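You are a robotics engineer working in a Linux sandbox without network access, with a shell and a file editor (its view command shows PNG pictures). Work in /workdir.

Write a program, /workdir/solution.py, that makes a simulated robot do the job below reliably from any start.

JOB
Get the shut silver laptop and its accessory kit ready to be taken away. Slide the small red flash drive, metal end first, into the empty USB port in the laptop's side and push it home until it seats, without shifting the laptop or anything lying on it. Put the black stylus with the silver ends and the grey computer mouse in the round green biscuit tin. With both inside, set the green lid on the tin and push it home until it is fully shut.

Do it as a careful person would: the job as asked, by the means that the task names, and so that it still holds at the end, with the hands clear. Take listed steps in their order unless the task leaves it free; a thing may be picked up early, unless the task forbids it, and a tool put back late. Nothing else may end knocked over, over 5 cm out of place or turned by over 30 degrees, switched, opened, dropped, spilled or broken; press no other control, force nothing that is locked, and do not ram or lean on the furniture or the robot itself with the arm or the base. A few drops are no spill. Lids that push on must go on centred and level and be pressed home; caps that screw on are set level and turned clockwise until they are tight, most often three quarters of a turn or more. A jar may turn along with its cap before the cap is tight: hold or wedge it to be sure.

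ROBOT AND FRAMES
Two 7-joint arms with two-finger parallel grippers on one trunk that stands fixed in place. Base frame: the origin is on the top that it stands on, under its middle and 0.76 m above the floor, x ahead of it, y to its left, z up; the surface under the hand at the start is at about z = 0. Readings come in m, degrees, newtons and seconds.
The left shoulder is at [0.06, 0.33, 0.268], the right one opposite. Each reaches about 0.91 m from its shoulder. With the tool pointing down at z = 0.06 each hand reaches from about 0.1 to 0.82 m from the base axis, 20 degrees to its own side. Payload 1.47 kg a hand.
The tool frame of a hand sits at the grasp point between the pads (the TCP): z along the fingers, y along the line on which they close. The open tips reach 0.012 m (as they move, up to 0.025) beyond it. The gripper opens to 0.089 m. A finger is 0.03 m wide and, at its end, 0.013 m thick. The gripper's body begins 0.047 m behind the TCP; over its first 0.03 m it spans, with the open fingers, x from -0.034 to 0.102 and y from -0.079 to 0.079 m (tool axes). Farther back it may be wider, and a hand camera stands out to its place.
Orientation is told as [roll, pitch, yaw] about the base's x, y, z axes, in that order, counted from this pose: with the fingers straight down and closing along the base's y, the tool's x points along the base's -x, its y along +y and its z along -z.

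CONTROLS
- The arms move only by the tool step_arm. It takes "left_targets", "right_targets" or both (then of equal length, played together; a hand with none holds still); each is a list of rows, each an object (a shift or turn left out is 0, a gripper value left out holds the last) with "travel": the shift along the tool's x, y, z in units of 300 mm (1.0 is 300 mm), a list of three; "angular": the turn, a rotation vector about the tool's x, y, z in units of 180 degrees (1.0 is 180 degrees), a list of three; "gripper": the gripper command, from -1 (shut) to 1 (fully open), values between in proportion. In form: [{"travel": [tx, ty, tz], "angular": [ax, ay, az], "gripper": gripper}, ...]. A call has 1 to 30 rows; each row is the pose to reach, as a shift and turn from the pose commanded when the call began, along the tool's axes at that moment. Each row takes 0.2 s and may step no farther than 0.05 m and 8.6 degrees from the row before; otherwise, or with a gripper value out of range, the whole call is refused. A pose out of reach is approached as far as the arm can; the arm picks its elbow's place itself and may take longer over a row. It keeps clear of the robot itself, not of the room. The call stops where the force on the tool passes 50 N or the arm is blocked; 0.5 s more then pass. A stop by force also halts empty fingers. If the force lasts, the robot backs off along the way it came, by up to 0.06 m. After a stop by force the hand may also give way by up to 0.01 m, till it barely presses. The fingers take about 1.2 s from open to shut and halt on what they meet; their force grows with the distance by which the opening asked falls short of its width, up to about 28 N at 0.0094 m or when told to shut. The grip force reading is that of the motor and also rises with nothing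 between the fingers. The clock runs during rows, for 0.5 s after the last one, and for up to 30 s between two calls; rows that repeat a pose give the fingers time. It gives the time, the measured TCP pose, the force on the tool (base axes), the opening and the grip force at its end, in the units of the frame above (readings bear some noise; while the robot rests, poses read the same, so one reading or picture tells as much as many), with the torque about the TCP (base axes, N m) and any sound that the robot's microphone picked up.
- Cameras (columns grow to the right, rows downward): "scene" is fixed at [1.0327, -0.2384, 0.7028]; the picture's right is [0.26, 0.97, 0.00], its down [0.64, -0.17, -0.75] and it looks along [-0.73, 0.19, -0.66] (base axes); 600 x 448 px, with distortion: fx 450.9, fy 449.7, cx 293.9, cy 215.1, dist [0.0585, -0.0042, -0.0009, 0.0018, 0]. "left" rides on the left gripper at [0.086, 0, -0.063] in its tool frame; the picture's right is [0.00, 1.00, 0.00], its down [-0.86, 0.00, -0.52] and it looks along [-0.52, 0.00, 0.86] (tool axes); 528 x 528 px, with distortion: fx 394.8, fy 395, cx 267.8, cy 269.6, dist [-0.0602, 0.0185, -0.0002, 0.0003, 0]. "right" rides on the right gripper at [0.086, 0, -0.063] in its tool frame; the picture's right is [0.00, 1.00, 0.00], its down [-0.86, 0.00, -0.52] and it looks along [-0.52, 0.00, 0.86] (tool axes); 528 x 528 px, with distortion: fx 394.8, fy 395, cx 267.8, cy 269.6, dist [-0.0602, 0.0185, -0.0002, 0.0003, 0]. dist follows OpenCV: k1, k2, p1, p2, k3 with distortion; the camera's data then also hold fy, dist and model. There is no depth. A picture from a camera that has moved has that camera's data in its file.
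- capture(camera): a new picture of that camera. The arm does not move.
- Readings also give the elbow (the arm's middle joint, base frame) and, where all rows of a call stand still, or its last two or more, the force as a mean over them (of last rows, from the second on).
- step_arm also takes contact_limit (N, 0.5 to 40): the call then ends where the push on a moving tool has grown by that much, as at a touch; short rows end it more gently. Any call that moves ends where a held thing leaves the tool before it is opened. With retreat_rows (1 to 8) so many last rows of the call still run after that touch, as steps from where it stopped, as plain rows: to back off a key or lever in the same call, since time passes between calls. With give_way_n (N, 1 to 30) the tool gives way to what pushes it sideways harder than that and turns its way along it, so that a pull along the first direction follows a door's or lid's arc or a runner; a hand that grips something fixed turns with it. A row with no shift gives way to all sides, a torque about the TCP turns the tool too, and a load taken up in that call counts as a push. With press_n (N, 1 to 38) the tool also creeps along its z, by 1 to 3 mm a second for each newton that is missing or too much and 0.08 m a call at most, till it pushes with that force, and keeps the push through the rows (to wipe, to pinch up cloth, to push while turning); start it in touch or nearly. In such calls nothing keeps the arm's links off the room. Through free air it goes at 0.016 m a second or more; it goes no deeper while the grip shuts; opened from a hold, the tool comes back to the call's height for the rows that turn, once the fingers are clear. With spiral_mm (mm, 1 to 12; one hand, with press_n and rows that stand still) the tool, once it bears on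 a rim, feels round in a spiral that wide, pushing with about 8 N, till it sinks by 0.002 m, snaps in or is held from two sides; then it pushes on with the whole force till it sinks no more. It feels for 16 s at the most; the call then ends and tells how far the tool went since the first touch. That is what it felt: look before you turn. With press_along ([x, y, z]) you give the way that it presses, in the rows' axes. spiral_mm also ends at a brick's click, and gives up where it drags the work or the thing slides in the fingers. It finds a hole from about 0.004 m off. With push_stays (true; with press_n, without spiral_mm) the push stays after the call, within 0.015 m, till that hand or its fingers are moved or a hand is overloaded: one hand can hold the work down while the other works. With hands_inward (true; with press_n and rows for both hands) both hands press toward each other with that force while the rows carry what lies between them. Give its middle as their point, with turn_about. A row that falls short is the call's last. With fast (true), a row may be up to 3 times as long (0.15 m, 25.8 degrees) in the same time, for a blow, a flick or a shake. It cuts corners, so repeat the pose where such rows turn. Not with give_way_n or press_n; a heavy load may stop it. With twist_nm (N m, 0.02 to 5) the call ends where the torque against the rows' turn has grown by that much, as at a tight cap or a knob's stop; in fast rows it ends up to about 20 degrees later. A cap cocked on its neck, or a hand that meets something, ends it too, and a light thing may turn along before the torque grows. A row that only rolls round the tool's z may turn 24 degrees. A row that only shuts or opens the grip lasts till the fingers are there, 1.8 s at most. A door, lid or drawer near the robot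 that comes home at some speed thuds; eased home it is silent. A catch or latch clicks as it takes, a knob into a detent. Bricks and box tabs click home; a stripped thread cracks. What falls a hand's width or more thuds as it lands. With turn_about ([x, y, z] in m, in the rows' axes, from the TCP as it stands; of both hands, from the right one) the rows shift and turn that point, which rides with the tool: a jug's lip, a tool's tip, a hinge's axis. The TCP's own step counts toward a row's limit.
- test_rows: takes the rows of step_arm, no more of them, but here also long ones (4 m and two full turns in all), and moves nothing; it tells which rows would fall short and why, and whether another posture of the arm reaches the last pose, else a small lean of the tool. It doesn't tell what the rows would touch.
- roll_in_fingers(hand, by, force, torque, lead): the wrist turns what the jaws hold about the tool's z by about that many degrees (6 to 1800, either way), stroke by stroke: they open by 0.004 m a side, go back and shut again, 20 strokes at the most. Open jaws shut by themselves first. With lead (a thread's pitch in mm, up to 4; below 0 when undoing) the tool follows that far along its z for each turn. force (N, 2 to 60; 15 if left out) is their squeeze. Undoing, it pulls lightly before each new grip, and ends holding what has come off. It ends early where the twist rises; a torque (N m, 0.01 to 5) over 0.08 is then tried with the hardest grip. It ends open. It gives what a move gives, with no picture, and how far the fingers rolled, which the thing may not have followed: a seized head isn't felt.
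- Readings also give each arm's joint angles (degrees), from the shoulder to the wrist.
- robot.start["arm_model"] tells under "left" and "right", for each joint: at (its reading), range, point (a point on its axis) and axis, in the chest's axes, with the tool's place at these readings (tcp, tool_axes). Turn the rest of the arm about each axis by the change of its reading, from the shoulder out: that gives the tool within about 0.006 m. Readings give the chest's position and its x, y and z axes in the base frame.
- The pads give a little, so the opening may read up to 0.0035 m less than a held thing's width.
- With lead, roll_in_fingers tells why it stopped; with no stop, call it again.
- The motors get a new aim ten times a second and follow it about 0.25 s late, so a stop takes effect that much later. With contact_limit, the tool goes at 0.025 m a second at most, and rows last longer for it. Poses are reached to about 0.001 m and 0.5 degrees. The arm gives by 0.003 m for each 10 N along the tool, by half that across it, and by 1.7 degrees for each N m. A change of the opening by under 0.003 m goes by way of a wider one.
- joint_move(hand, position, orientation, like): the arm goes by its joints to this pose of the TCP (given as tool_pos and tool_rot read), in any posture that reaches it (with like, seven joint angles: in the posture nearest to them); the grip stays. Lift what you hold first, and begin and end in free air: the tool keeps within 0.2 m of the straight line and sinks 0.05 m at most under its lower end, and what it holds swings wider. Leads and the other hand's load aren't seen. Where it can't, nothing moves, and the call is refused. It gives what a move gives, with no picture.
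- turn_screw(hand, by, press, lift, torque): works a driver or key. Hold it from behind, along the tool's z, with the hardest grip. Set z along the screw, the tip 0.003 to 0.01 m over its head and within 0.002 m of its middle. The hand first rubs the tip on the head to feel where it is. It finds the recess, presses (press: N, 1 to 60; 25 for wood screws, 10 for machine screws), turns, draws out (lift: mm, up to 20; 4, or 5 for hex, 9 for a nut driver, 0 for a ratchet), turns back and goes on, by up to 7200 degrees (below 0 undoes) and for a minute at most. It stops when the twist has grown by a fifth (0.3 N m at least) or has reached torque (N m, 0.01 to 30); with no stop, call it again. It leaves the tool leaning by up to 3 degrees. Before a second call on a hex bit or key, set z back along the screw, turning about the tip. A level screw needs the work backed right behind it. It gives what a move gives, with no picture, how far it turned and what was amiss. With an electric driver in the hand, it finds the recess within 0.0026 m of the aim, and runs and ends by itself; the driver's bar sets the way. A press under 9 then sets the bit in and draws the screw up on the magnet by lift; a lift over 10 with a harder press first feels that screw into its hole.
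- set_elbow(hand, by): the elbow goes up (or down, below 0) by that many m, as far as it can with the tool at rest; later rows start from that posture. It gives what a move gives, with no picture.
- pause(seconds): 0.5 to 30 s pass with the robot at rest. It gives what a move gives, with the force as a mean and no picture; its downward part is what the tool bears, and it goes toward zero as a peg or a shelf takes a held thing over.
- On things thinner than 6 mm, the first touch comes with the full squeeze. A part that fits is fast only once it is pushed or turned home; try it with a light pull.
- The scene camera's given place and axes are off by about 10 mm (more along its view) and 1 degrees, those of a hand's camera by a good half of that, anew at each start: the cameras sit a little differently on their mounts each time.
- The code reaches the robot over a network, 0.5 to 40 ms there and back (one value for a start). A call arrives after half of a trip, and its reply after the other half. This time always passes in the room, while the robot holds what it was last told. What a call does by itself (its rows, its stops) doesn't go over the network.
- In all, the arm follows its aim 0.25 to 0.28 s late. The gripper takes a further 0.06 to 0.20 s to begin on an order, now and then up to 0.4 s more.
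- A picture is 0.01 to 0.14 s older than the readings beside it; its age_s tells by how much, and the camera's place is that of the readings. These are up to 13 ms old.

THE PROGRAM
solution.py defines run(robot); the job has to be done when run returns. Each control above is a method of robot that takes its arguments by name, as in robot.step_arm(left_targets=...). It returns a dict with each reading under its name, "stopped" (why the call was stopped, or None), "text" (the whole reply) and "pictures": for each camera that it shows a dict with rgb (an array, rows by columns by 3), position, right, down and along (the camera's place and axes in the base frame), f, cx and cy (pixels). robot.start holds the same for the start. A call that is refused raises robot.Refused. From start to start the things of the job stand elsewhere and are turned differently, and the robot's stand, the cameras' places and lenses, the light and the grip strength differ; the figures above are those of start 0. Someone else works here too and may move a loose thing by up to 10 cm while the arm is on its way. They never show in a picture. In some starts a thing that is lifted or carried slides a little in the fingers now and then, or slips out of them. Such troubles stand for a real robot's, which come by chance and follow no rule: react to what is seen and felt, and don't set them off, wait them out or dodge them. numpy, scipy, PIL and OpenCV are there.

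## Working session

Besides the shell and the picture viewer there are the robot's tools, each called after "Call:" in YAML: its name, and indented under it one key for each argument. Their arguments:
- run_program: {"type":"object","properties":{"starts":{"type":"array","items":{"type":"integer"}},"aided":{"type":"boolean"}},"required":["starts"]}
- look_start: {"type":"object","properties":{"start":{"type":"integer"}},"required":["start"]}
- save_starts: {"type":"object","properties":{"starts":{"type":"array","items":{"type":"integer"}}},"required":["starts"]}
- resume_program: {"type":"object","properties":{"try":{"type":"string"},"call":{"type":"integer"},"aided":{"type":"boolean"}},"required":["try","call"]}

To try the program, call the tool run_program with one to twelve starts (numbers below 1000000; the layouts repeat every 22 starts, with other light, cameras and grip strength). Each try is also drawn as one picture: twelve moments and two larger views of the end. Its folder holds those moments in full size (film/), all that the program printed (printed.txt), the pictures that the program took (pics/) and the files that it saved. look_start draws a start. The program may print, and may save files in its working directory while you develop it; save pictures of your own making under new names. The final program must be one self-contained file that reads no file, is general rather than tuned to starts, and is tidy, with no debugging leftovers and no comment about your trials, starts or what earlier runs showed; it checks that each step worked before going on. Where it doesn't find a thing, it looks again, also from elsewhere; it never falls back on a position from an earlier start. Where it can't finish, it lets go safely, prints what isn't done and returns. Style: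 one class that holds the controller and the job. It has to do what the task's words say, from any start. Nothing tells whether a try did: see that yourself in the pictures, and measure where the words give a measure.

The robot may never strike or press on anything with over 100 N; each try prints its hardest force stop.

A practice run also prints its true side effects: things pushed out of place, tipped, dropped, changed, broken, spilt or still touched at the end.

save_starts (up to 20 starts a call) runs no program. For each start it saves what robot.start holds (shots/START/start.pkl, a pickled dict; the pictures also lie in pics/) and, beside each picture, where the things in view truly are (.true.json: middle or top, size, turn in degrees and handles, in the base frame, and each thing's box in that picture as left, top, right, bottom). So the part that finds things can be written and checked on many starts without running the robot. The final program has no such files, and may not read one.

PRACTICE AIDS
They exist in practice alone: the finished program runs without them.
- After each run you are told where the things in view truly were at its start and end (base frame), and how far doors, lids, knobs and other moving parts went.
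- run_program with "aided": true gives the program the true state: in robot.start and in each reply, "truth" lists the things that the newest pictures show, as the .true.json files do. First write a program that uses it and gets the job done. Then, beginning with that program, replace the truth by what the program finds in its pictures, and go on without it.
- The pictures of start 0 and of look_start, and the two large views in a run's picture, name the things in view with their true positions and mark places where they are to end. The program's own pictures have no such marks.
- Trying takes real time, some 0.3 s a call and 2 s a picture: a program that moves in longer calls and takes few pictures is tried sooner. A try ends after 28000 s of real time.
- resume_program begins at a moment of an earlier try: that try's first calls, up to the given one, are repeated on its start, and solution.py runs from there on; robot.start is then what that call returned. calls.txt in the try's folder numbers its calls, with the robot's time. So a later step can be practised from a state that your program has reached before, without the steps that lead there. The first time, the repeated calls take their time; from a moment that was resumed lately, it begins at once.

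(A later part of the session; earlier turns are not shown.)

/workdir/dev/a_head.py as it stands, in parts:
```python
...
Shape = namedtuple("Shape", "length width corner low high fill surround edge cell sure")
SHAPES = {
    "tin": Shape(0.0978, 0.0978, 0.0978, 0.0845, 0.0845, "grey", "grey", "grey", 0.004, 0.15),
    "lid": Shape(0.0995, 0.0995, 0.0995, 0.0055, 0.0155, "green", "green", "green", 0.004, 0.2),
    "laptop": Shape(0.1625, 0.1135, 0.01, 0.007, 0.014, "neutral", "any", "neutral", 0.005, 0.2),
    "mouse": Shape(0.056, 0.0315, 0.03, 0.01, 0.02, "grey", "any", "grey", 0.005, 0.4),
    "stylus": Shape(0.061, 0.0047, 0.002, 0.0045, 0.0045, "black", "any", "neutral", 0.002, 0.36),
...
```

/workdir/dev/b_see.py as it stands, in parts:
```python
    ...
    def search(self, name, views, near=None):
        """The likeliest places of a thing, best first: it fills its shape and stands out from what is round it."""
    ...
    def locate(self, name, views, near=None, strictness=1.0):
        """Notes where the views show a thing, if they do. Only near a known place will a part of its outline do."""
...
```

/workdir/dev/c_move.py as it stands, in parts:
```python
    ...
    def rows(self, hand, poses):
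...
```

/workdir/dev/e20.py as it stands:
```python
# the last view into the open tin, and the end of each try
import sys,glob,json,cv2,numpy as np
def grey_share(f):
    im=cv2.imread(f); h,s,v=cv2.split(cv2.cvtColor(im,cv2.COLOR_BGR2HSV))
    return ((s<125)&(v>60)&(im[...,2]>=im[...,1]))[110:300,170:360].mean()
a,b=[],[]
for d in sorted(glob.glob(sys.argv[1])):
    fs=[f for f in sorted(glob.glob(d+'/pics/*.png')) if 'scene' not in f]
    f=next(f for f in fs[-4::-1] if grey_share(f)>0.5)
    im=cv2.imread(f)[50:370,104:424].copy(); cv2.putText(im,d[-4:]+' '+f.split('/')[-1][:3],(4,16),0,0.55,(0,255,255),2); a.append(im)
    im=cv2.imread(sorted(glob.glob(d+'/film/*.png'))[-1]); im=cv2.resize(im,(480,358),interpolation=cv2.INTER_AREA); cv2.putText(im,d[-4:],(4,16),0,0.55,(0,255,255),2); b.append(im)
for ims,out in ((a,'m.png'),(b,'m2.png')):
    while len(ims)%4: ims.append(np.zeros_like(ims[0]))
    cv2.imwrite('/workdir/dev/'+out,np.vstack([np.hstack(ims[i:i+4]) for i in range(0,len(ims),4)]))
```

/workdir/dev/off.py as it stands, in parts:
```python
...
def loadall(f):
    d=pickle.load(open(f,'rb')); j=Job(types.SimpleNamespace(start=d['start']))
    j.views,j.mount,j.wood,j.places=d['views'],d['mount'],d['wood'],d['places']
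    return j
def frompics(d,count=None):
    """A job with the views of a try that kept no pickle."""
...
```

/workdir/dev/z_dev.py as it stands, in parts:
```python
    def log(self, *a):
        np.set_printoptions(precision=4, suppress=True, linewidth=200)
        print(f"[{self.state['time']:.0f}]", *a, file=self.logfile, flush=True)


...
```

View /workdir/runs/074_start1332/film.png

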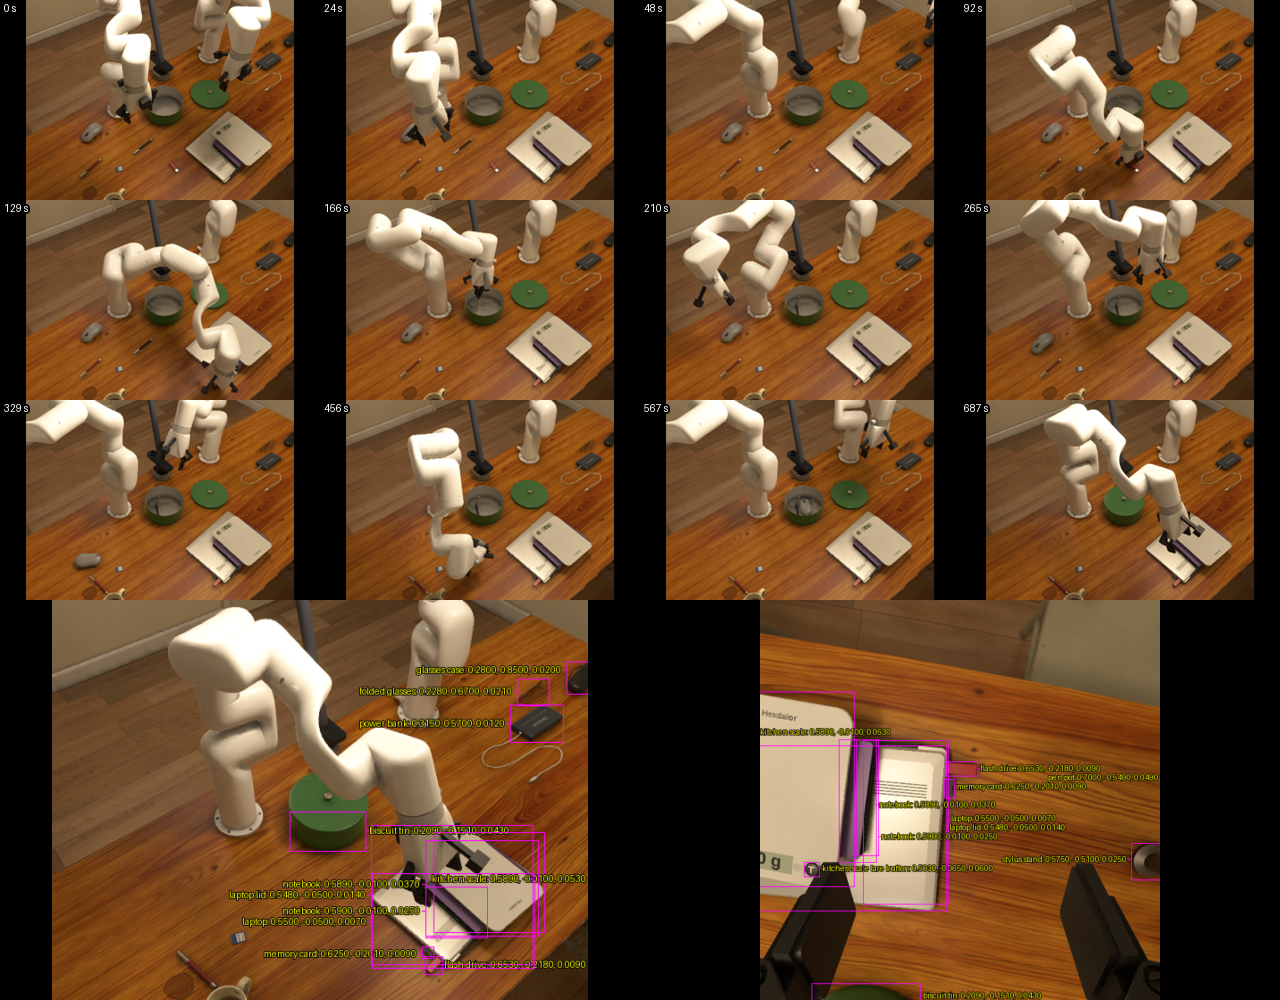

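```bash
cd /workdir; cat > dev/e44.py <<'E'
import glob,re,collections
# per carry: what was gripped how, and whether it left the fingers
tab=collections.defaultdict(lambda:[0,0]); rows=[]
for f in sorted(glob.glob('runs/0[3-7]*/log.txt')):
    run=int(f.split('/')[1][:3]); start=int(f.split('/')[1].split('start')[1])
    if 61<=run<=69 or run in (71,73): continue
    L=open(f).read().split('\n'); style=None
    for i,l in enumerate(L):
        m=re.search(r'approach (\w+) (\w+) \(([^)]*)\)',l)
        if m: name,hand,style=m.groups()
        m=re.search(r'\[(\d+)\]  closed (\w+) ([\d.]+)',l)
        if m and float(m.group(3))>0.005:
            rest=[]
            for k in L[i+1:]:
                if 'approach' in k: break
                rest.append(k)
            lost=[k for k in rest if 'left the tool' in k]
            era='new' if run>=70 else 'old'
            tab[(m.group(2),era)][0]+=1; tab[(m.group(2),era)][1]+=bool(lost)
            if m.group(2)=='mouse' and lost: rows.append((run,start,start%22,style,m.group(3),int(re.match(r'\[(\d+)',lost[0]).group(1))-int(m.group(1)),re.search(r'\[ ?([-\d. ]+)\] ',lost[0][6:]).group(1)[:26]))
for k in sorted(tab): print(k,tab[k])
for r in rows: print(*r)
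E
python3 dev/e44.py
```

```text
('drive', 'new') [33, 0]
('drive', 'old') [101, 0]
('lid', 'new') [26, 3]
('lid', 'old') [84, 13]
('mouse', 'new') [50, 12]
('mouse', 'old') [78, 6]
('stylus', 'new') [29, 0]
('stylus', 'old') [69, 1]
30 1047 13 0.012, 0, 35, 0 0.0633 3 0.2022 -0.1599  0.1658 34.
39 1085 7 0.012, 0, 25, 0 0.0598 5  0.0165  -0.1783   0.1648 
39 1085 7 0.012, -15, 35, 0 0.0583 6   0.0558   -0.0991    0.16
42 1114 14 -0.012, 180, 35, 0 0.0628 3  0.1698  -0.1797   0.1655 
48 1124 2 0, 0, 35, 0 0.0627 2 0.1017 -0.163   0.1634 61.
59 1156 12 0, 0, -12, 0 0.0624 4  0.2878  -0.3441   0.1642 
70 1166 0 0, 0, 12, 0 0.0628 2 0.0799 -0.1576  0.257  32.
70 1166 0 -0.012, 0, 12, 0 0.0607 2 0.1208 -0.1246  0.1637 16.
70 1166 0 -0.012, 0, 12, 0 0.0608 2 0.1387 -0.1212  0.1636 17.
70 1168 2 0.016, 0, 25, 0 0.0633 4  0.1465  -0.1177   0.1661 
70 1170 4 0.008, 180, 12, 0 0.0633 2   0.5349   -0.2111    0.16
74 1311 13 0.016, 0, 35, 0 0.063 2 0.1923 -0.1723  0.1638 32.
74 1312 14 0.016, 0, 35, 0 0.0632 2  0.1672  -0.2001   0.1637 
74 1318 20 0.016, 180, 12, 0 0.0631 2  0.4411  -0.2002   0.1658 
74 1318 20 0, 0, 12, 0 0.0629 2  0.4753  -0.298    0.1655 
74 1318 20 0.016, 180, 12, 0 0.0627 4  0.3897  -0.1071   0.165  
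74 1319 21 0.016, 180, 12, 0 0.0636 2  0.0668  -0.1399   0.1644 
74 1332 12 0.016, 0, 0, 0 0.0628 4  0.2388  -0.493    0.1657 
```

```bash
cd /workdir; ls -d runs/06[1-5]*; ls -lt dev/x4*.py; cat dev/x40.py dev/x41.py | head -90; for d in runs/06[1-5]*; do echo $d $(grep -c closed $d/log.txt) $(grep -c 'left the tool' $d/log.txt); done
```

```text
runs/061_start1167
runs/062_start1173
runs/063_start1173
runs/064_start1171
runs/065_start1138
runs/065_start1160
runs/065_start1182
runs/065_start1204
runs/065_start1226
runs/065_start1248
-rw-r--r-- 1 agent agent  438 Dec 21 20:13 dev/x45.py
-rw-r--r-- 1 agent agent 1756 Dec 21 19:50 dev/x49.py
-rw-r--r-- 1 agent agent  690 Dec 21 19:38 dev/x48.py
-rw-r--r-- 1 agent agent  584 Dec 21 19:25 dev/x47.py
-rw-r--r-- 1 agent agent 1485 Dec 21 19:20 dev/x46.py
-rw-r--r-- 1 agent agent 1084 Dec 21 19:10 dev/x44.py
-rw-r--r-- 1 agent agent 2912 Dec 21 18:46 dev/x43.py
-rw-r--r-- 1 agent agent 1426 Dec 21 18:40 dev/x42.py
-rw-r--r-- 1 agent agent  598 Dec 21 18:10 dev/x41.py
-rw-r--r-- 1 agent agent  331 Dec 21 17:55 dev/x40.py
-rw-r--r-- 1 agent agent  985 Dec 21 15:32 dev/x4.py

def run(robot):
    import pickle, types
    j = resume(robot, '054_start1138')
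    pose = j.pose('right')
    print('pose', pose.round(4), 'width', j.width('right'))
    j.look('right')
    desk = j.raised(pose, 0.0255 - 0.001)
    print('left over the desk', j.lower('right', desk, 2.0), j.state['stopped'])
    j.look('right')

def run(robot):
    j = resume(robot, '054_start1138')
    np.set_printoptions(precision=2, suppress=True)
    h = 'left'
    goal = np.array([0.6549, 0.147, 0.0311, 95.0, 0, 0])
    err = lambda: (j.pose(h) - goal) * [1000, 1000, 1000, 1, 1, 1]
    print('start', err())
    for trial in range(6):
        for k in range(4):
            j.move(h, goal, 0.003, contact_limit=3.0)
            print(trial, k, err(), j.state['stopped'])
        j.state = robot.pause(seconds=0.5)
        print('  rest', err())
        j.move(h, goal - [0, 0.0135, 0, 0, 0, 0], 0.003)
        print('  back', err())
runs/061_start1167
runs/062_start1173
runs/063_start1173
runs/064_start1171 0 0
runs/065_start1138 0 2
runs/065_start1160 0 0
runs/065_start1182 0 3
runs/065_start1204 0 4
runs/065_start1226 0 6
runs/065_start1248 0 1grep: runs/061_start1167/log.txt: No such file or directory
grep: runs/061_start1167/log.txt: No such file or directory
grep: runs/062_start1173/log.txt: No such file or directory
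grep: runs/062_start1173/log.txt: No such file or directory
grep: runs/063_start1173/log.txt: No such file or directory
grep: runs/063_start1173/log.txt: No such file or directory
```

```bash
cd /workdir; cat dev/x42.py dev/x43.py; for d in runs/065*; do echo $d; grep -v -e locate -e descend $d/log.txt | cut -c1-150 | head -22; done 2>&1 | head -90
```

```text
def truth(robot, name):
    for cam in ('scene', 'right'):
        for t in robot.capture(camera=cam)['truth']:
            if t['name'] == name:
                return t


def run(robot):
    j = Job(robot)
    j.logfile = open('log.txt', 'w')
    h = 'right'
    t = next(t for t in robot.start['truth'] if t['name'] == 'computer mouse')
    print(t)
    j.places['mouse'] = np.r_[t['centre'][:2], t['yaw'] - 90]   # x axis points to the hump
    turn = 0 if abs(j.twist(h, np.r_[t['centre'][:2], 0, t['yaw'] - 90])) < 100 else 180
    j.poise(h, j.grasp('mouse', (0, turn, 0, 0)), 0.084)
    for height in (0.002, 0.007, 0.012, 0.017, 0.022):
        out = []
        for shift in (-0.03, -0.02, -0.01, 0, 0.01, 0.02, 0.03, 0.04):
            pose = j.grasp('mouse', (shift, turn, 0, 0)) + [0, 0, height - 0.0025, 0, 0, 0]
            j.move(h, pose, 0.02)
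            j.move(h, pose, 0.02)
            w = 0.066
            while True:
                w -= 0.004
                j.step(h, [{"gripper": 2 * w / OPEN - 1}] * 3)
                if j.width(h) - w > 0.0012 or w < 0.03:
                    break
            out.append(f"{j.width(h) * 1000:.1f}({j.state[h + '_grip_force']:.0f})")
            j.grip(h, 0.084)
        print(height, *out)
        j.rise(h)
        t = truth(robot, 'computer mouse')
        print('   ', t['centre'], t['yaw'])
        j.places['mouse'] = np.r_[t['centre'][:2], t['yaw'] - 90]

def truth(robot, cams):
    for cam in cams:
        for t in robot.capture(camera=cam)['truth']:
            if t['name'] == 'computer mouse':
                return t


def run(robot):
    j = Job(robot)
    j.logfile = open('log.txt', 'w')
    res = open('res.txt', 'w')
    h = 'right'
    t = next(t for t in robot.start['truth'] if t['name'] == 'computer mouse')
    configs = [(-0.012, 12, 0), (0.0, 35, 0), (0.018, 12, 0), (0.018, 12, 1), (0.016, 35, 1), (-0.012, 12, 1)]
    rng = np.random.default_rng(int(abs(robot.start['right_tool_pos'][0]) * 1e4))
    home = np.array([0.36, -0.19])
    j.park('left')
    for cycle in range(42):
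        shift, pitch, light = configs[(cycle + 0) % 6] if cycle else configs[rng.integers(6)]
        if cycle % 6 == 5: configs = [configs[i] for i in rng.permutation(6)]
        if t is None or t['centre'][2] < 0.015 or t['centre'][2] > 0.022 or t['tilt'] > 20 or np.linalg.norm(t['centre'][:2] - home) > 0.25:
            print('end', cycle, t, file=res, flush=True)
            break
        j.places['mouse'] = np.r_[t['centre'][:2], t['yaw'] - 90]
        turn = 0 if abs(j.twist(h, np.r_[t['centre'][:2], 0, t['yaw'] - 90])) < 90 else 180
        pose = j.grasp('mouse', (shift, turn, pitch, 0))
        j.grip(h, 0.084)
        if cycle == 0 or j.pose(h)[2] > 0.2:
            j.poise(h, pose, 0.084)
        j.move(h, j.raised(pose, 0.08))
        if j.lower(h, pose) > 0.005:
            j.rise(h); t = truth(robot, ('right', 'scene')); continue
        if light:
            j.step(h, [{"gripper": 2 * 0.054 / OPEN - 1}] * 3)
            j.step(h, [{"gripper": 2 * (j.width(h) - 0.004) / OPEN - 1}] * 3)
        else:
            j.grip(h, 0.0)
        w0, f0, taken = j.width(h), j.state[h + '_grip_force'], j.pose(h)
        top = j.raised(taken, CARRY)
        goal = np.r_[home, CARRY, taken[3] + np.clip(j.wrap(180 - taken[3], 180), -30, 30), taken[4:]]
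        ok = j.follow(h, [top, top + [0.06, -0.03, 0, 25, 0, 0], goal])
        w1, p = j.width(h), j.pose(h)
        out = not ok or w1 < 0.05 or j.state[h + '_grip_force'] < 2
        if not out:
            left = j.lower(h, j.raised(goal, taken[2] - 0.001), 2.0)
            j.grip(h, 0.084)
            j.move(h, j.raised(j.pose(h), 0.12))
            t = truth(robot, ('right', 'scene'))
            print(cycle, shift, pitch, light, 'held', f'{w0*1000:.1f} {f0:.0f} {w1*1000:.1f} left {left*1000:.1f}', file=res, flush=True)
        else:
            why = str(j.state['stopped'])[:70]
            j.grip(h, 0.084); j.rise(h)
            t = truth(robot, ('right', 'scene'))
            if t is None:
                j.park(h); t = truth(robot, ('scene',))
            d = np.linalg.norm(t['centre'][:2] - p[:2]) if t else -1
            print(cycle, shift, pitch, light, 'OUT', f'{w0*1000:.1f} {f0:.0f} {w1*1000:.1f} z {p[2]:.3f} flew {d:.3f}', t and t['tilt'], why, file=res, flush=True)
runs/065_start1138
[20]   stop right [   0.2975   -0.168     0.1639 -160.3      11.7      -0.3   ] stopped in row 8 (right hand): the held thing left the tool; the comma
[27]   stop right [   0.2957   -0.1678    0.1607 -163.       35.       -0.1   ] None None
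[28]   stop right [   0.2957   -0.1677    0.1607 -163.       35.       -0.1   ] None None
[50]   stop right [  0.3612  -0.1889   0.0267 179.7     11.9      0.    ] stopped in row 6 (right hand): the force on the tool changed by as much as w
[70]   stop right [   0.3597   -0.1873    0.0466 -179.8      12.        0.    ] stopped in row 5 (right hand): the force on the tool changed by as muc
[71]   stop right [  0.361   -0.1898   0.0339 179.9     12.4     -0.1   ] stopped in row 1 (right hand): the force on the tool changed by as much as w
[72]   stop right [  0.3613  -0.1896   0.0339 179.8     12.3     -0.1   ] stopped in row 2 (right hand): the force on the tool changed by as much as w
[94]   stop right [  0.3595  -0.1898   0.0284 180.      34.8     -0.4   ] stopped in row 7 (right hand): the force on the tool changed by as much as w
[108]   stop right [   0.3653   -0.1969    0.1657 -175.6      11.7       0.1   ] stopped in row 13 (right hand): the held thing left the tool; the com
[134]   stop right [  0.3617  -0.1888   0.0251 179.8     11.8      0.2   ] stopped in row 6 (right hand): the force on the tool changed by as much as 
runs/065_start1160
[28]   stop right [  0.3601  -0.1906   0.0284 179.7     11.8      0.2   ] stopped in row 7 (right hand): the force on the tool changed by as much as w
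[50]   stop right [  0.3595  -0.192    0.0285 180.      34.7      0.    ] stopped in row 6 (right hand): the force on the tool changed by as much as w
[71]   stop right [   0.3602   -0.1886    0.0244 -180.       12.3      -0.1   ] stopped in row 6 (right hand): the force on the tool changed by as muc
[93]   stop right [   0.3601   -0.19      0.0259 -179.9      12.        0.4   ] stopped in row 6 (right hand): the force on the tool changed by as muc
[116]   stop right [   0.3587   -0.1922    0.029  -179.9      35.        0.4   ] stopped in row 6 (right hand): the force on the tool changed by as mu
[140]   stop right [  0.3616  -0.1907   0.0255 179.7     12.2      0.    ] stopped in row 7 (right hand): the force on the tool changed by as much as 
[161]   stop right [   0.3631   -0.1898    0.0259 -179.6      12.5      -0.2   ] stopped in row 5 (right hand): the force on the tool changed by as mu
[184]   stop right [   0.3607   -0.1911    0.0293 -179.8      34.9      -0.2   ] stopped in row 6 (right hand): the force on the tool changed by as mu
[250]   stop right [  0.3605  -0.1889   0.0257 179.7     11.7     -0.4   ] stopped in row 7 (right hand): the force on the tool changed by as much as 
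[271]   stop right [   0.3593   -0.1916    0.0257 -180.       11.7       0.1   ] stopped in row 5 (right hand): the force on the tool changed by as mu
[292]   stop right [  0.3598  -0.189    0.0257 179.9     12.       0.5   ] stopped in row 7 (right hand): the force on the tool changed by as much as 
[336]   stop right [   0.3618   -0.1918    0.0259 -179.8      11.5       0.1   ] stopped in row 6 (right hand): the force on the tool changed by as mu
[381]   stop right [   0.3601   -0.1889    0.0279 -179.8      12.       -0.1   ] stopped in row 7 (right hand): the force on the tool changed by as mu
[402]   stop right [   0.3603   -0.1898    0.0268 -179.9      12.3       0.4   ] stopped in row 5 (right hand): the force on the tool changed by as mu
[425]   stop right [  0.3597  -0.1888   0.0268 179.8     12.2     -0.1   ] stopped in row 7 (right hand): the force on the tool changed by as much as 
[449]   stop right [  0.3591  -0.1896   0.0277 180.      35.       0.4   ] stopped in row 7 (right hand): the force on the tool changed by as much as 
[471]   stop right [   0.3611   -0.19      0.0261 -179.7      34.5      -0.8   ] stopped in row 7 (right hand): the force on the tool changed by as mu
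[492]   stop right [   0.3585   -0.1893    0.0271 -180.       12.1      -0.1   ] stopped in row 7 (right hand): the force on the tool changed by as mu
[514]   stop right [   0.3592   -0.1905    0.0244 -180.       12.5       0.2   ] stopped in row 5 (right hand): the force on the tool changed by as mu
[537]   stop right [  0.3615  -0.19     0.0244 179.9     12.3     -0.2   ] stopped in row 5 (right hand): the force on the tool changed by as much as 
[558]   stop right [  0.3594  -0.1879   0.0255 179.9     11.5      0.5   ] stopped in row 7 (right hand): the force on the tool changed by as much as 
[580]   stop right [   0.3625   -0.1895    0.0267 -179.9      12.4       0.2   ] stopped in row 5 (right hand): the force on the tool changed by as mu
runs/065_start1182
[21]   stop right [   0.3313   -0.1639    0.1652 -155.4      34.5      -0.1   ] stopped in row 8 (right hand): the held thing left the tool; the comma
[44]   stop right [  0.3606  -0.1898   0.0278 179.9     35.       0.3   ] stopped in row 7 (right hand): the force on the tool changed by as much as w
[65]   stop right [   0.3588   -0.1906    0.0268 -179.9      12.3       0.4   ] stopped in row 6 (right hand): the force on the tool changed by as muc
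[99]   stop right [   0.3638   -0.1952    0.1662 -175.1      35.        0.    ] stopped in row 8 (right hand): the held thing left the tool; the comma
[115]   stop right [   0.3689   -0.2052    0.1646 -175.2      11.9       0.1   ] stopped in row 8 (right hand): the held thing left the tool; the comm
runs/065_start1204
[30]   stop right [  0.3604  -0.1904   0.026  179.8     12.1      0.1   ] stopped in row 6 (right hand): the force on the tool changed by as much as w
[52]   stop right [  0.359   -0.1898   0.0284 179.9     35.3     -0.1   ] stopped in row 6 (right hand): the force on the tool changed by as much as w
[65]   stop right [  0.3582  -0.1905   0.1637 179.9     12.4     -0.1   ] stopped in row 13 (right hand): the held thing left the tool; the commanded 
[91]   stop right [   0.3606   -0.1901    0.0267 -179.8      12.2       0.2   ] stopped in row 6 (right hand): the force on the tool changed by as muc
[113]   stop right [  0.3601  -0.1894   0.0299 179.9     34.9     -0.4   ] stopped in row 5 (right hand): the force on the tool changed by as much as 
[135]   stop right [  0.3615  -0.1901   0.0266 179.9     12.1      0.    ] stopped in row 6 (right hand): the force on the tool changed by as much as 
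[178]   stop right [  0.3607  -0.1904   0.0276 179.6     34.9     -0.3   ] stopped in row 7 (right hand): the force on the tool changed by as much as 
[192]   stop right [   0.3955   -0.2052    0.1645 -168.8      12.2      -0.1   ] stopped in row 9 (right hand): the held thing left the tool; the comm
[207]   stop right [   0.4328   -0.2224    0.1653 -155.8      34.6      -0.1   ] stopped in row 10 (right hand): the held thing left the tool; the com
[232]   stop right [  0.3602  -0.1899   0.0266 179.9     12.3      0.1   ] stopped in row 6 (right hand): the force on the tool changed by as much as 
[274]   stop right [  0.3597  -0.1903   0.0265 179.7     11.8     -0.4   ] stopped in row 6 (right hand): the force on the tool changed by as much as 
[296]   stop right [   0.3597   -0.1898    0.0265 -179.7      12.6       0.6   ] stopped in row 6 (right hand): the force on the tool changed by as mu
[318]   stop right [  0.3589  -0.1903   0.0265 179.7     12.1     -0.5   ] stopped in row 6 (right hand): the force on the tool changed by as much as 
[341]   stop right [   0.3598   -0.19      0.0303 -179.9      35.       -0.2   ] stopped in row 5 (right hand): the force on the tool changed by as mu
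[362]   stop right [  0.3607  -0.1903   0.0289 179.8     35.1      0.1   ] stopped in row 6 (right hand): the force on the tool changed by as much as 
[375]   stop right [   0.3968   -0.2117    0.1641 -162.1      12.1      -0.1   ] stopped in row 12 (right hand): the held thing left the tool; the com
runs/065_start1226
[14]   stop right [   0.3068   -0.1544    0.0477 -165.3      35.1       0.1   ] stopped in row 2 (right hand): the force on the tool changed by as muc
[15]   stop right [   0.3078   -0.154     0.0443 -165.2      35.1       0.    ] stopped in row 1 (right hand): the force on the tool changed by as muc
[16]   stop right [   0.3092   -0.1523    0.0379 -164.6      35.1      -0.2   ] stopped in row 1 (right hand): the force on the tool changed by as muc
[17]   stop right [   0.3096   -0.1531    0.0377 -164.6      35.1      -0.4   ] stopped in row 3 (right hand): the force on the tool changed by as muc
[40]   stop right [   0.3597   -0.1899    0.028  -179.8      34.8       0.    ] stopped in row 6 (right hand): the force on the tool changed by as muc
[61]   stop right [   0.3603   -0.1934    0.0273 -179.9      11.7      -0.6   ] stopped in row 7 (right hand): the force on the tool changed by as muc
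[83]   stop right [   0.3595   -0.1897    0.026  -179.9      11.8       0.    ] stopped in row 7 (right hand): the force on the tool changed by as muc
[147]   stop right [   0.36     -0.1892    0.0277 -179.7      11.9      -0.3   ] stopped in row 9 (right hand): the force on the tool changed by as mu
[168]   stop right [   0.3578   -0.1891    0.0263 -179.8      12.        0.5   ] stopped in row 6 (right hand): the force on the tool changed by as mu
[182]   stop right [   0.3776   -0.1893    0.1601 -177.2      35.3       0.3   ] stopped in row 7 (right hand): the held thing left the tool; the comm
[208]   stop right [   0.3613   -0.1902    0.0271 -179.8      12.3      -0.3   ] stopped in row 6 (right hand): the force on the tool changed by as mu
[250]   stop right [  0.3601  -0.1903   0.028  179.7     34.9     -0.7   ] stopped in row 7 (right hand): the force on the tool changed by as much as 
[273]   stop right [  0.3606  -0.1916   0.0252 179.8     12.       0.4   ] stopped in row 7 (right hand): the force on the tool changed by as much as 
[286]   stop right [   0.3976   -0.208     0.1633 -165.7      12.        0.    ] stopped in row 9 (right hand): the held thing left the tool; the comm
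[311]   stop right [   0.3617   -0.1909    0.0308 -180.       35.        0.6   ] stopped in row 6 (right hand): the force on the tool changed by as mu
[331]   stop right [   0.3607   -0.1895    0.029  -179.9      34.8       0.1   ] stopped in row 6 (right hand): the force on the tool changed by as mu
[352]   stop right [  0.3591  -0.19     0.0264 179.8     12.2      0.    ] stopped in row 6 (right hand): the force on the tool changed by as much as 
[374]   stop right [   0.3593   -0.1898    0.0259 -179.8      12.1       0.    ] stopped in row 6 (right hand): the force on the tool changed by as mu
[388]   stop right [  0.3602  -0.1907   0.1634 179.8     12.1      0.1   ] stopped in row 13 (right hand): the held thing left the tool; the commanded
[414]   stop right [   0.3604   -0.1893    0.0276 -153.8      12.       -0.7   ] stopped in row 6 (right hand): the force on the tool changed by as mu
[429]   stop right [   0.3613   -0.2029    0.1664 -148.       35.3      -0.3   ] stopped in row 8 (right hand): the held thing left the tool; the comm
[438]   stop right [   0.3286   -0.206     0.1685 -150.       34.9       0.2   ] None None
runs/065_start1248
[21]   stop right [   0.3405   -0.1687    0.1639 -152.4      34.9       0.2   ] stopped in row 9 (right hand): the held thing left the tool; the comma
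```

```bash
cd /workdir; cat runs/065*/res.txt | awk '$5=="held"||$5=="OUT"{k=$2" "$3" "$4; n[k]++; if($5=="OUT")o[k]++} END{for(k in n)print k, o[k]+0, n[k]}' | sort; for d in runs/065*; do echo $d $(grep -c held\  $d/res.txt); grep -e OUT $d/res.txt | cut -c1-70; done
```

```text
-0.012 12 0 2 13
-0.012 12 1 3 20
0.0 35 0 2 15
0.016 35 1 4 18
0.018 12 0 3 18
0.018 12 1 2 17
runs/065_start1138 6
0 -0.012 12 1 OUT 60.7 9 56.3 z 0.164 flew 0.005 0 stopped in row 8 (r
5 -0.012 12 1 OUT 59.6 11 58.8 z 0.166 flew 0.050 0 stopped in row 13 
7 -0.012 12 0 OUT 60.4 27 55.4 z 0.164 flew 0.043 83 None
runs/065_start1160 42
runs/065_start1182 6
0 0.016 35 1 OUT 63.4 9 59.5 z 0.165 flew 0.028 14 stopped in row 8 (r
4 0.016 35 1 OUT 63.1 12 58.5 z 0.166 flew 0.002 14 stopped in row 8 (
5 -0.012 12 1 OUT 59.9 9 56.2 z 0.165 flew 0.104 164 stopped in row 8 
runs/065_start1204 18
2 0.018 12 0 OUT 62.5 27 0.3 z 0.164 flew 0.052 0 stopped in row 13 (r
8 0.018 12 1 OUT 62.9 14 59.2 z 0.165 flew 0.010 0 stopped in row 9 (r
9 0.0 35 0 OUT 62.1 28 0.1 z 0.165 flew 0.036 14 stopped in row 10 (ri
17 -0.012 12 0 OUT 59.8 27 0.0 z 0.164 flew 0.163 175 stopped in row 1
runs/065_start1226 27
8 0.016 35 1 OUT 63.1 12 59.4 z 0.160 flew 0.012 14 stopped in row 7 (
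13 0.018 12 0 OUT 62.8 27 0.0 z 0.163 flew 0.025 0 stopped in row 9 (r
18 0.018 12 0 OUT 63.3 28 0.1 z 0.163 flew 0.097 0 stopped in row 13 (
20 0.0 35 0 OUT 62.6 27 0.1 z 0.166 flew 0.016 0 stopped in row 8 (rig
28 0.018 12 1 OUT 62.8 14 58.6 z 0.166 flew 0.127 164 stopped in row 1
runs/065_start1248 1
0 0.016 35 1 OUT 63.2 13 60.2 z 0.164 flew 0.072 175 stopped in row 9 
```

```bash
cd /workdir; python3 dev/e20.py 'runs/074_*'; tail -2 runs/065_start1138/res.txt | cut -c1-300; python3 - <<'E'
import cv2,glob,numpy as np
a=cv2.imread('/workdir/dev/m.png'); a=cv2.resize(a,None,fx=0.7,fy=0.7,interpolation=cv2.INTER_AREA)
fs=sorted(glob.glob('/workdir/runs/065_start1138/pics/*.png')); print(fs[-2:])
b=cv2.resize(cv2.imread(fs[-1]),(a.shape[0],a.shape[0]))
cv2.imwrite('/workdir/dev/m.png',np.hstack([a,b]))
E
```

```text
7 -0.012 12 0 OUT 60.4 27 55.4 z 0.164 flew 0.043 83 None
end 8 {'name': 'computer mouse', 'centre': [0.35, -0.234, 0.03], 'size': [0.063, 0.112, 0.038], 'yaw': 142.0, 'tilt': 83, 'foot_top_z': [-0.008, 0.068]}
['/workdir/runs/065_start1138/pics/101_right.png', '/workdir/runs/065_start1138/pics/111_right.png']
```

View /workdir/dev/m.png

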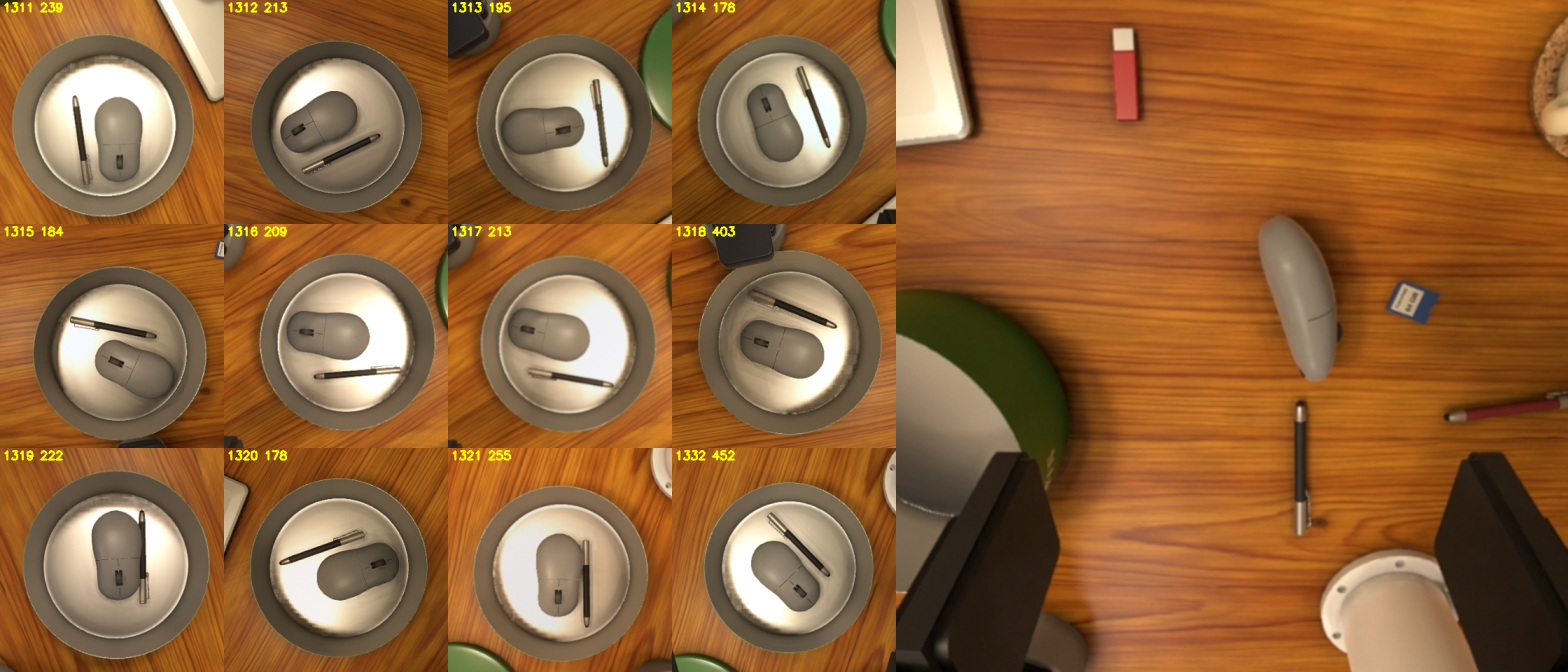

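```bash
cd /workdir/dev; cat > e45.py <<'E'
from off import *
j=loadall('../runs/074_start1332/all.pkl'); ref=j
k=frompics('../runs/065_start1138'); k.views=[v for v in k.views if v['hand']=='right']; k.wood={}
v=k.views[-1]; hsv=cv2.cvtColor(v['rgb'],cv2.COLOR_RGB2HSV); k.wood['right']=np.median(v['rgb'][(hsv[...,1]>130)&(hsv[...,0]<25)],0)+3
k.verbose=1
SHAPES['side']=Shape(0.056,0.017,0.016,0.03,0.03,'grey','any','grey',0.004,0.3)
k.locate('mouse',[v]); k.locate('mouse',[v],np.array([0.35,-0.234,52.])); k.locate('side',[v])
# colours on the spare stylus
for f in sorted(glob.glob('../runs/07[24]*/all.pkl'))[::3]:
    j=loadall(f); views=j.views[:14]
    SHAPES['spare']=SHAPES['stylus']._replace(fill='red',edge='any')
    j.verbose=1; print(f[8:21],end=' '); j.locate('spare',views)
E
python3 e45.py
```

```text
  locate mouse False None
  locate mouse False None
  locate side True [ 0.35 -0.24 19.28] 0.91/0.76
072_start1300   locate spare True [ 0.26 -0.31 98.3 ] 0.60/0.95
072_start1303   locate spare True [ 0.26 -0.41 97.94] 0.59/1.00
072_start1306   locate spare True [ 0.26 -0.46 98.18] 0.59/0.99
072_start1309   locate spare True [ 0.26 -0.21 97.96] 0.59/0.92
074_start1312   locate spare True [ 0.26 -0.31 98.1 ] 0.59/0.97
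074_start1315   locate spare True [ 0.21 -0.26 98.01] 0.60/0.97
074_start1318   locate spare True [ 0.26 -0.41 98.1 ] 0.59/1.00
074_start1321   locate spare True [ 0.26 -0.61 98.11] 0.59/0.96 0.30/0.43
```

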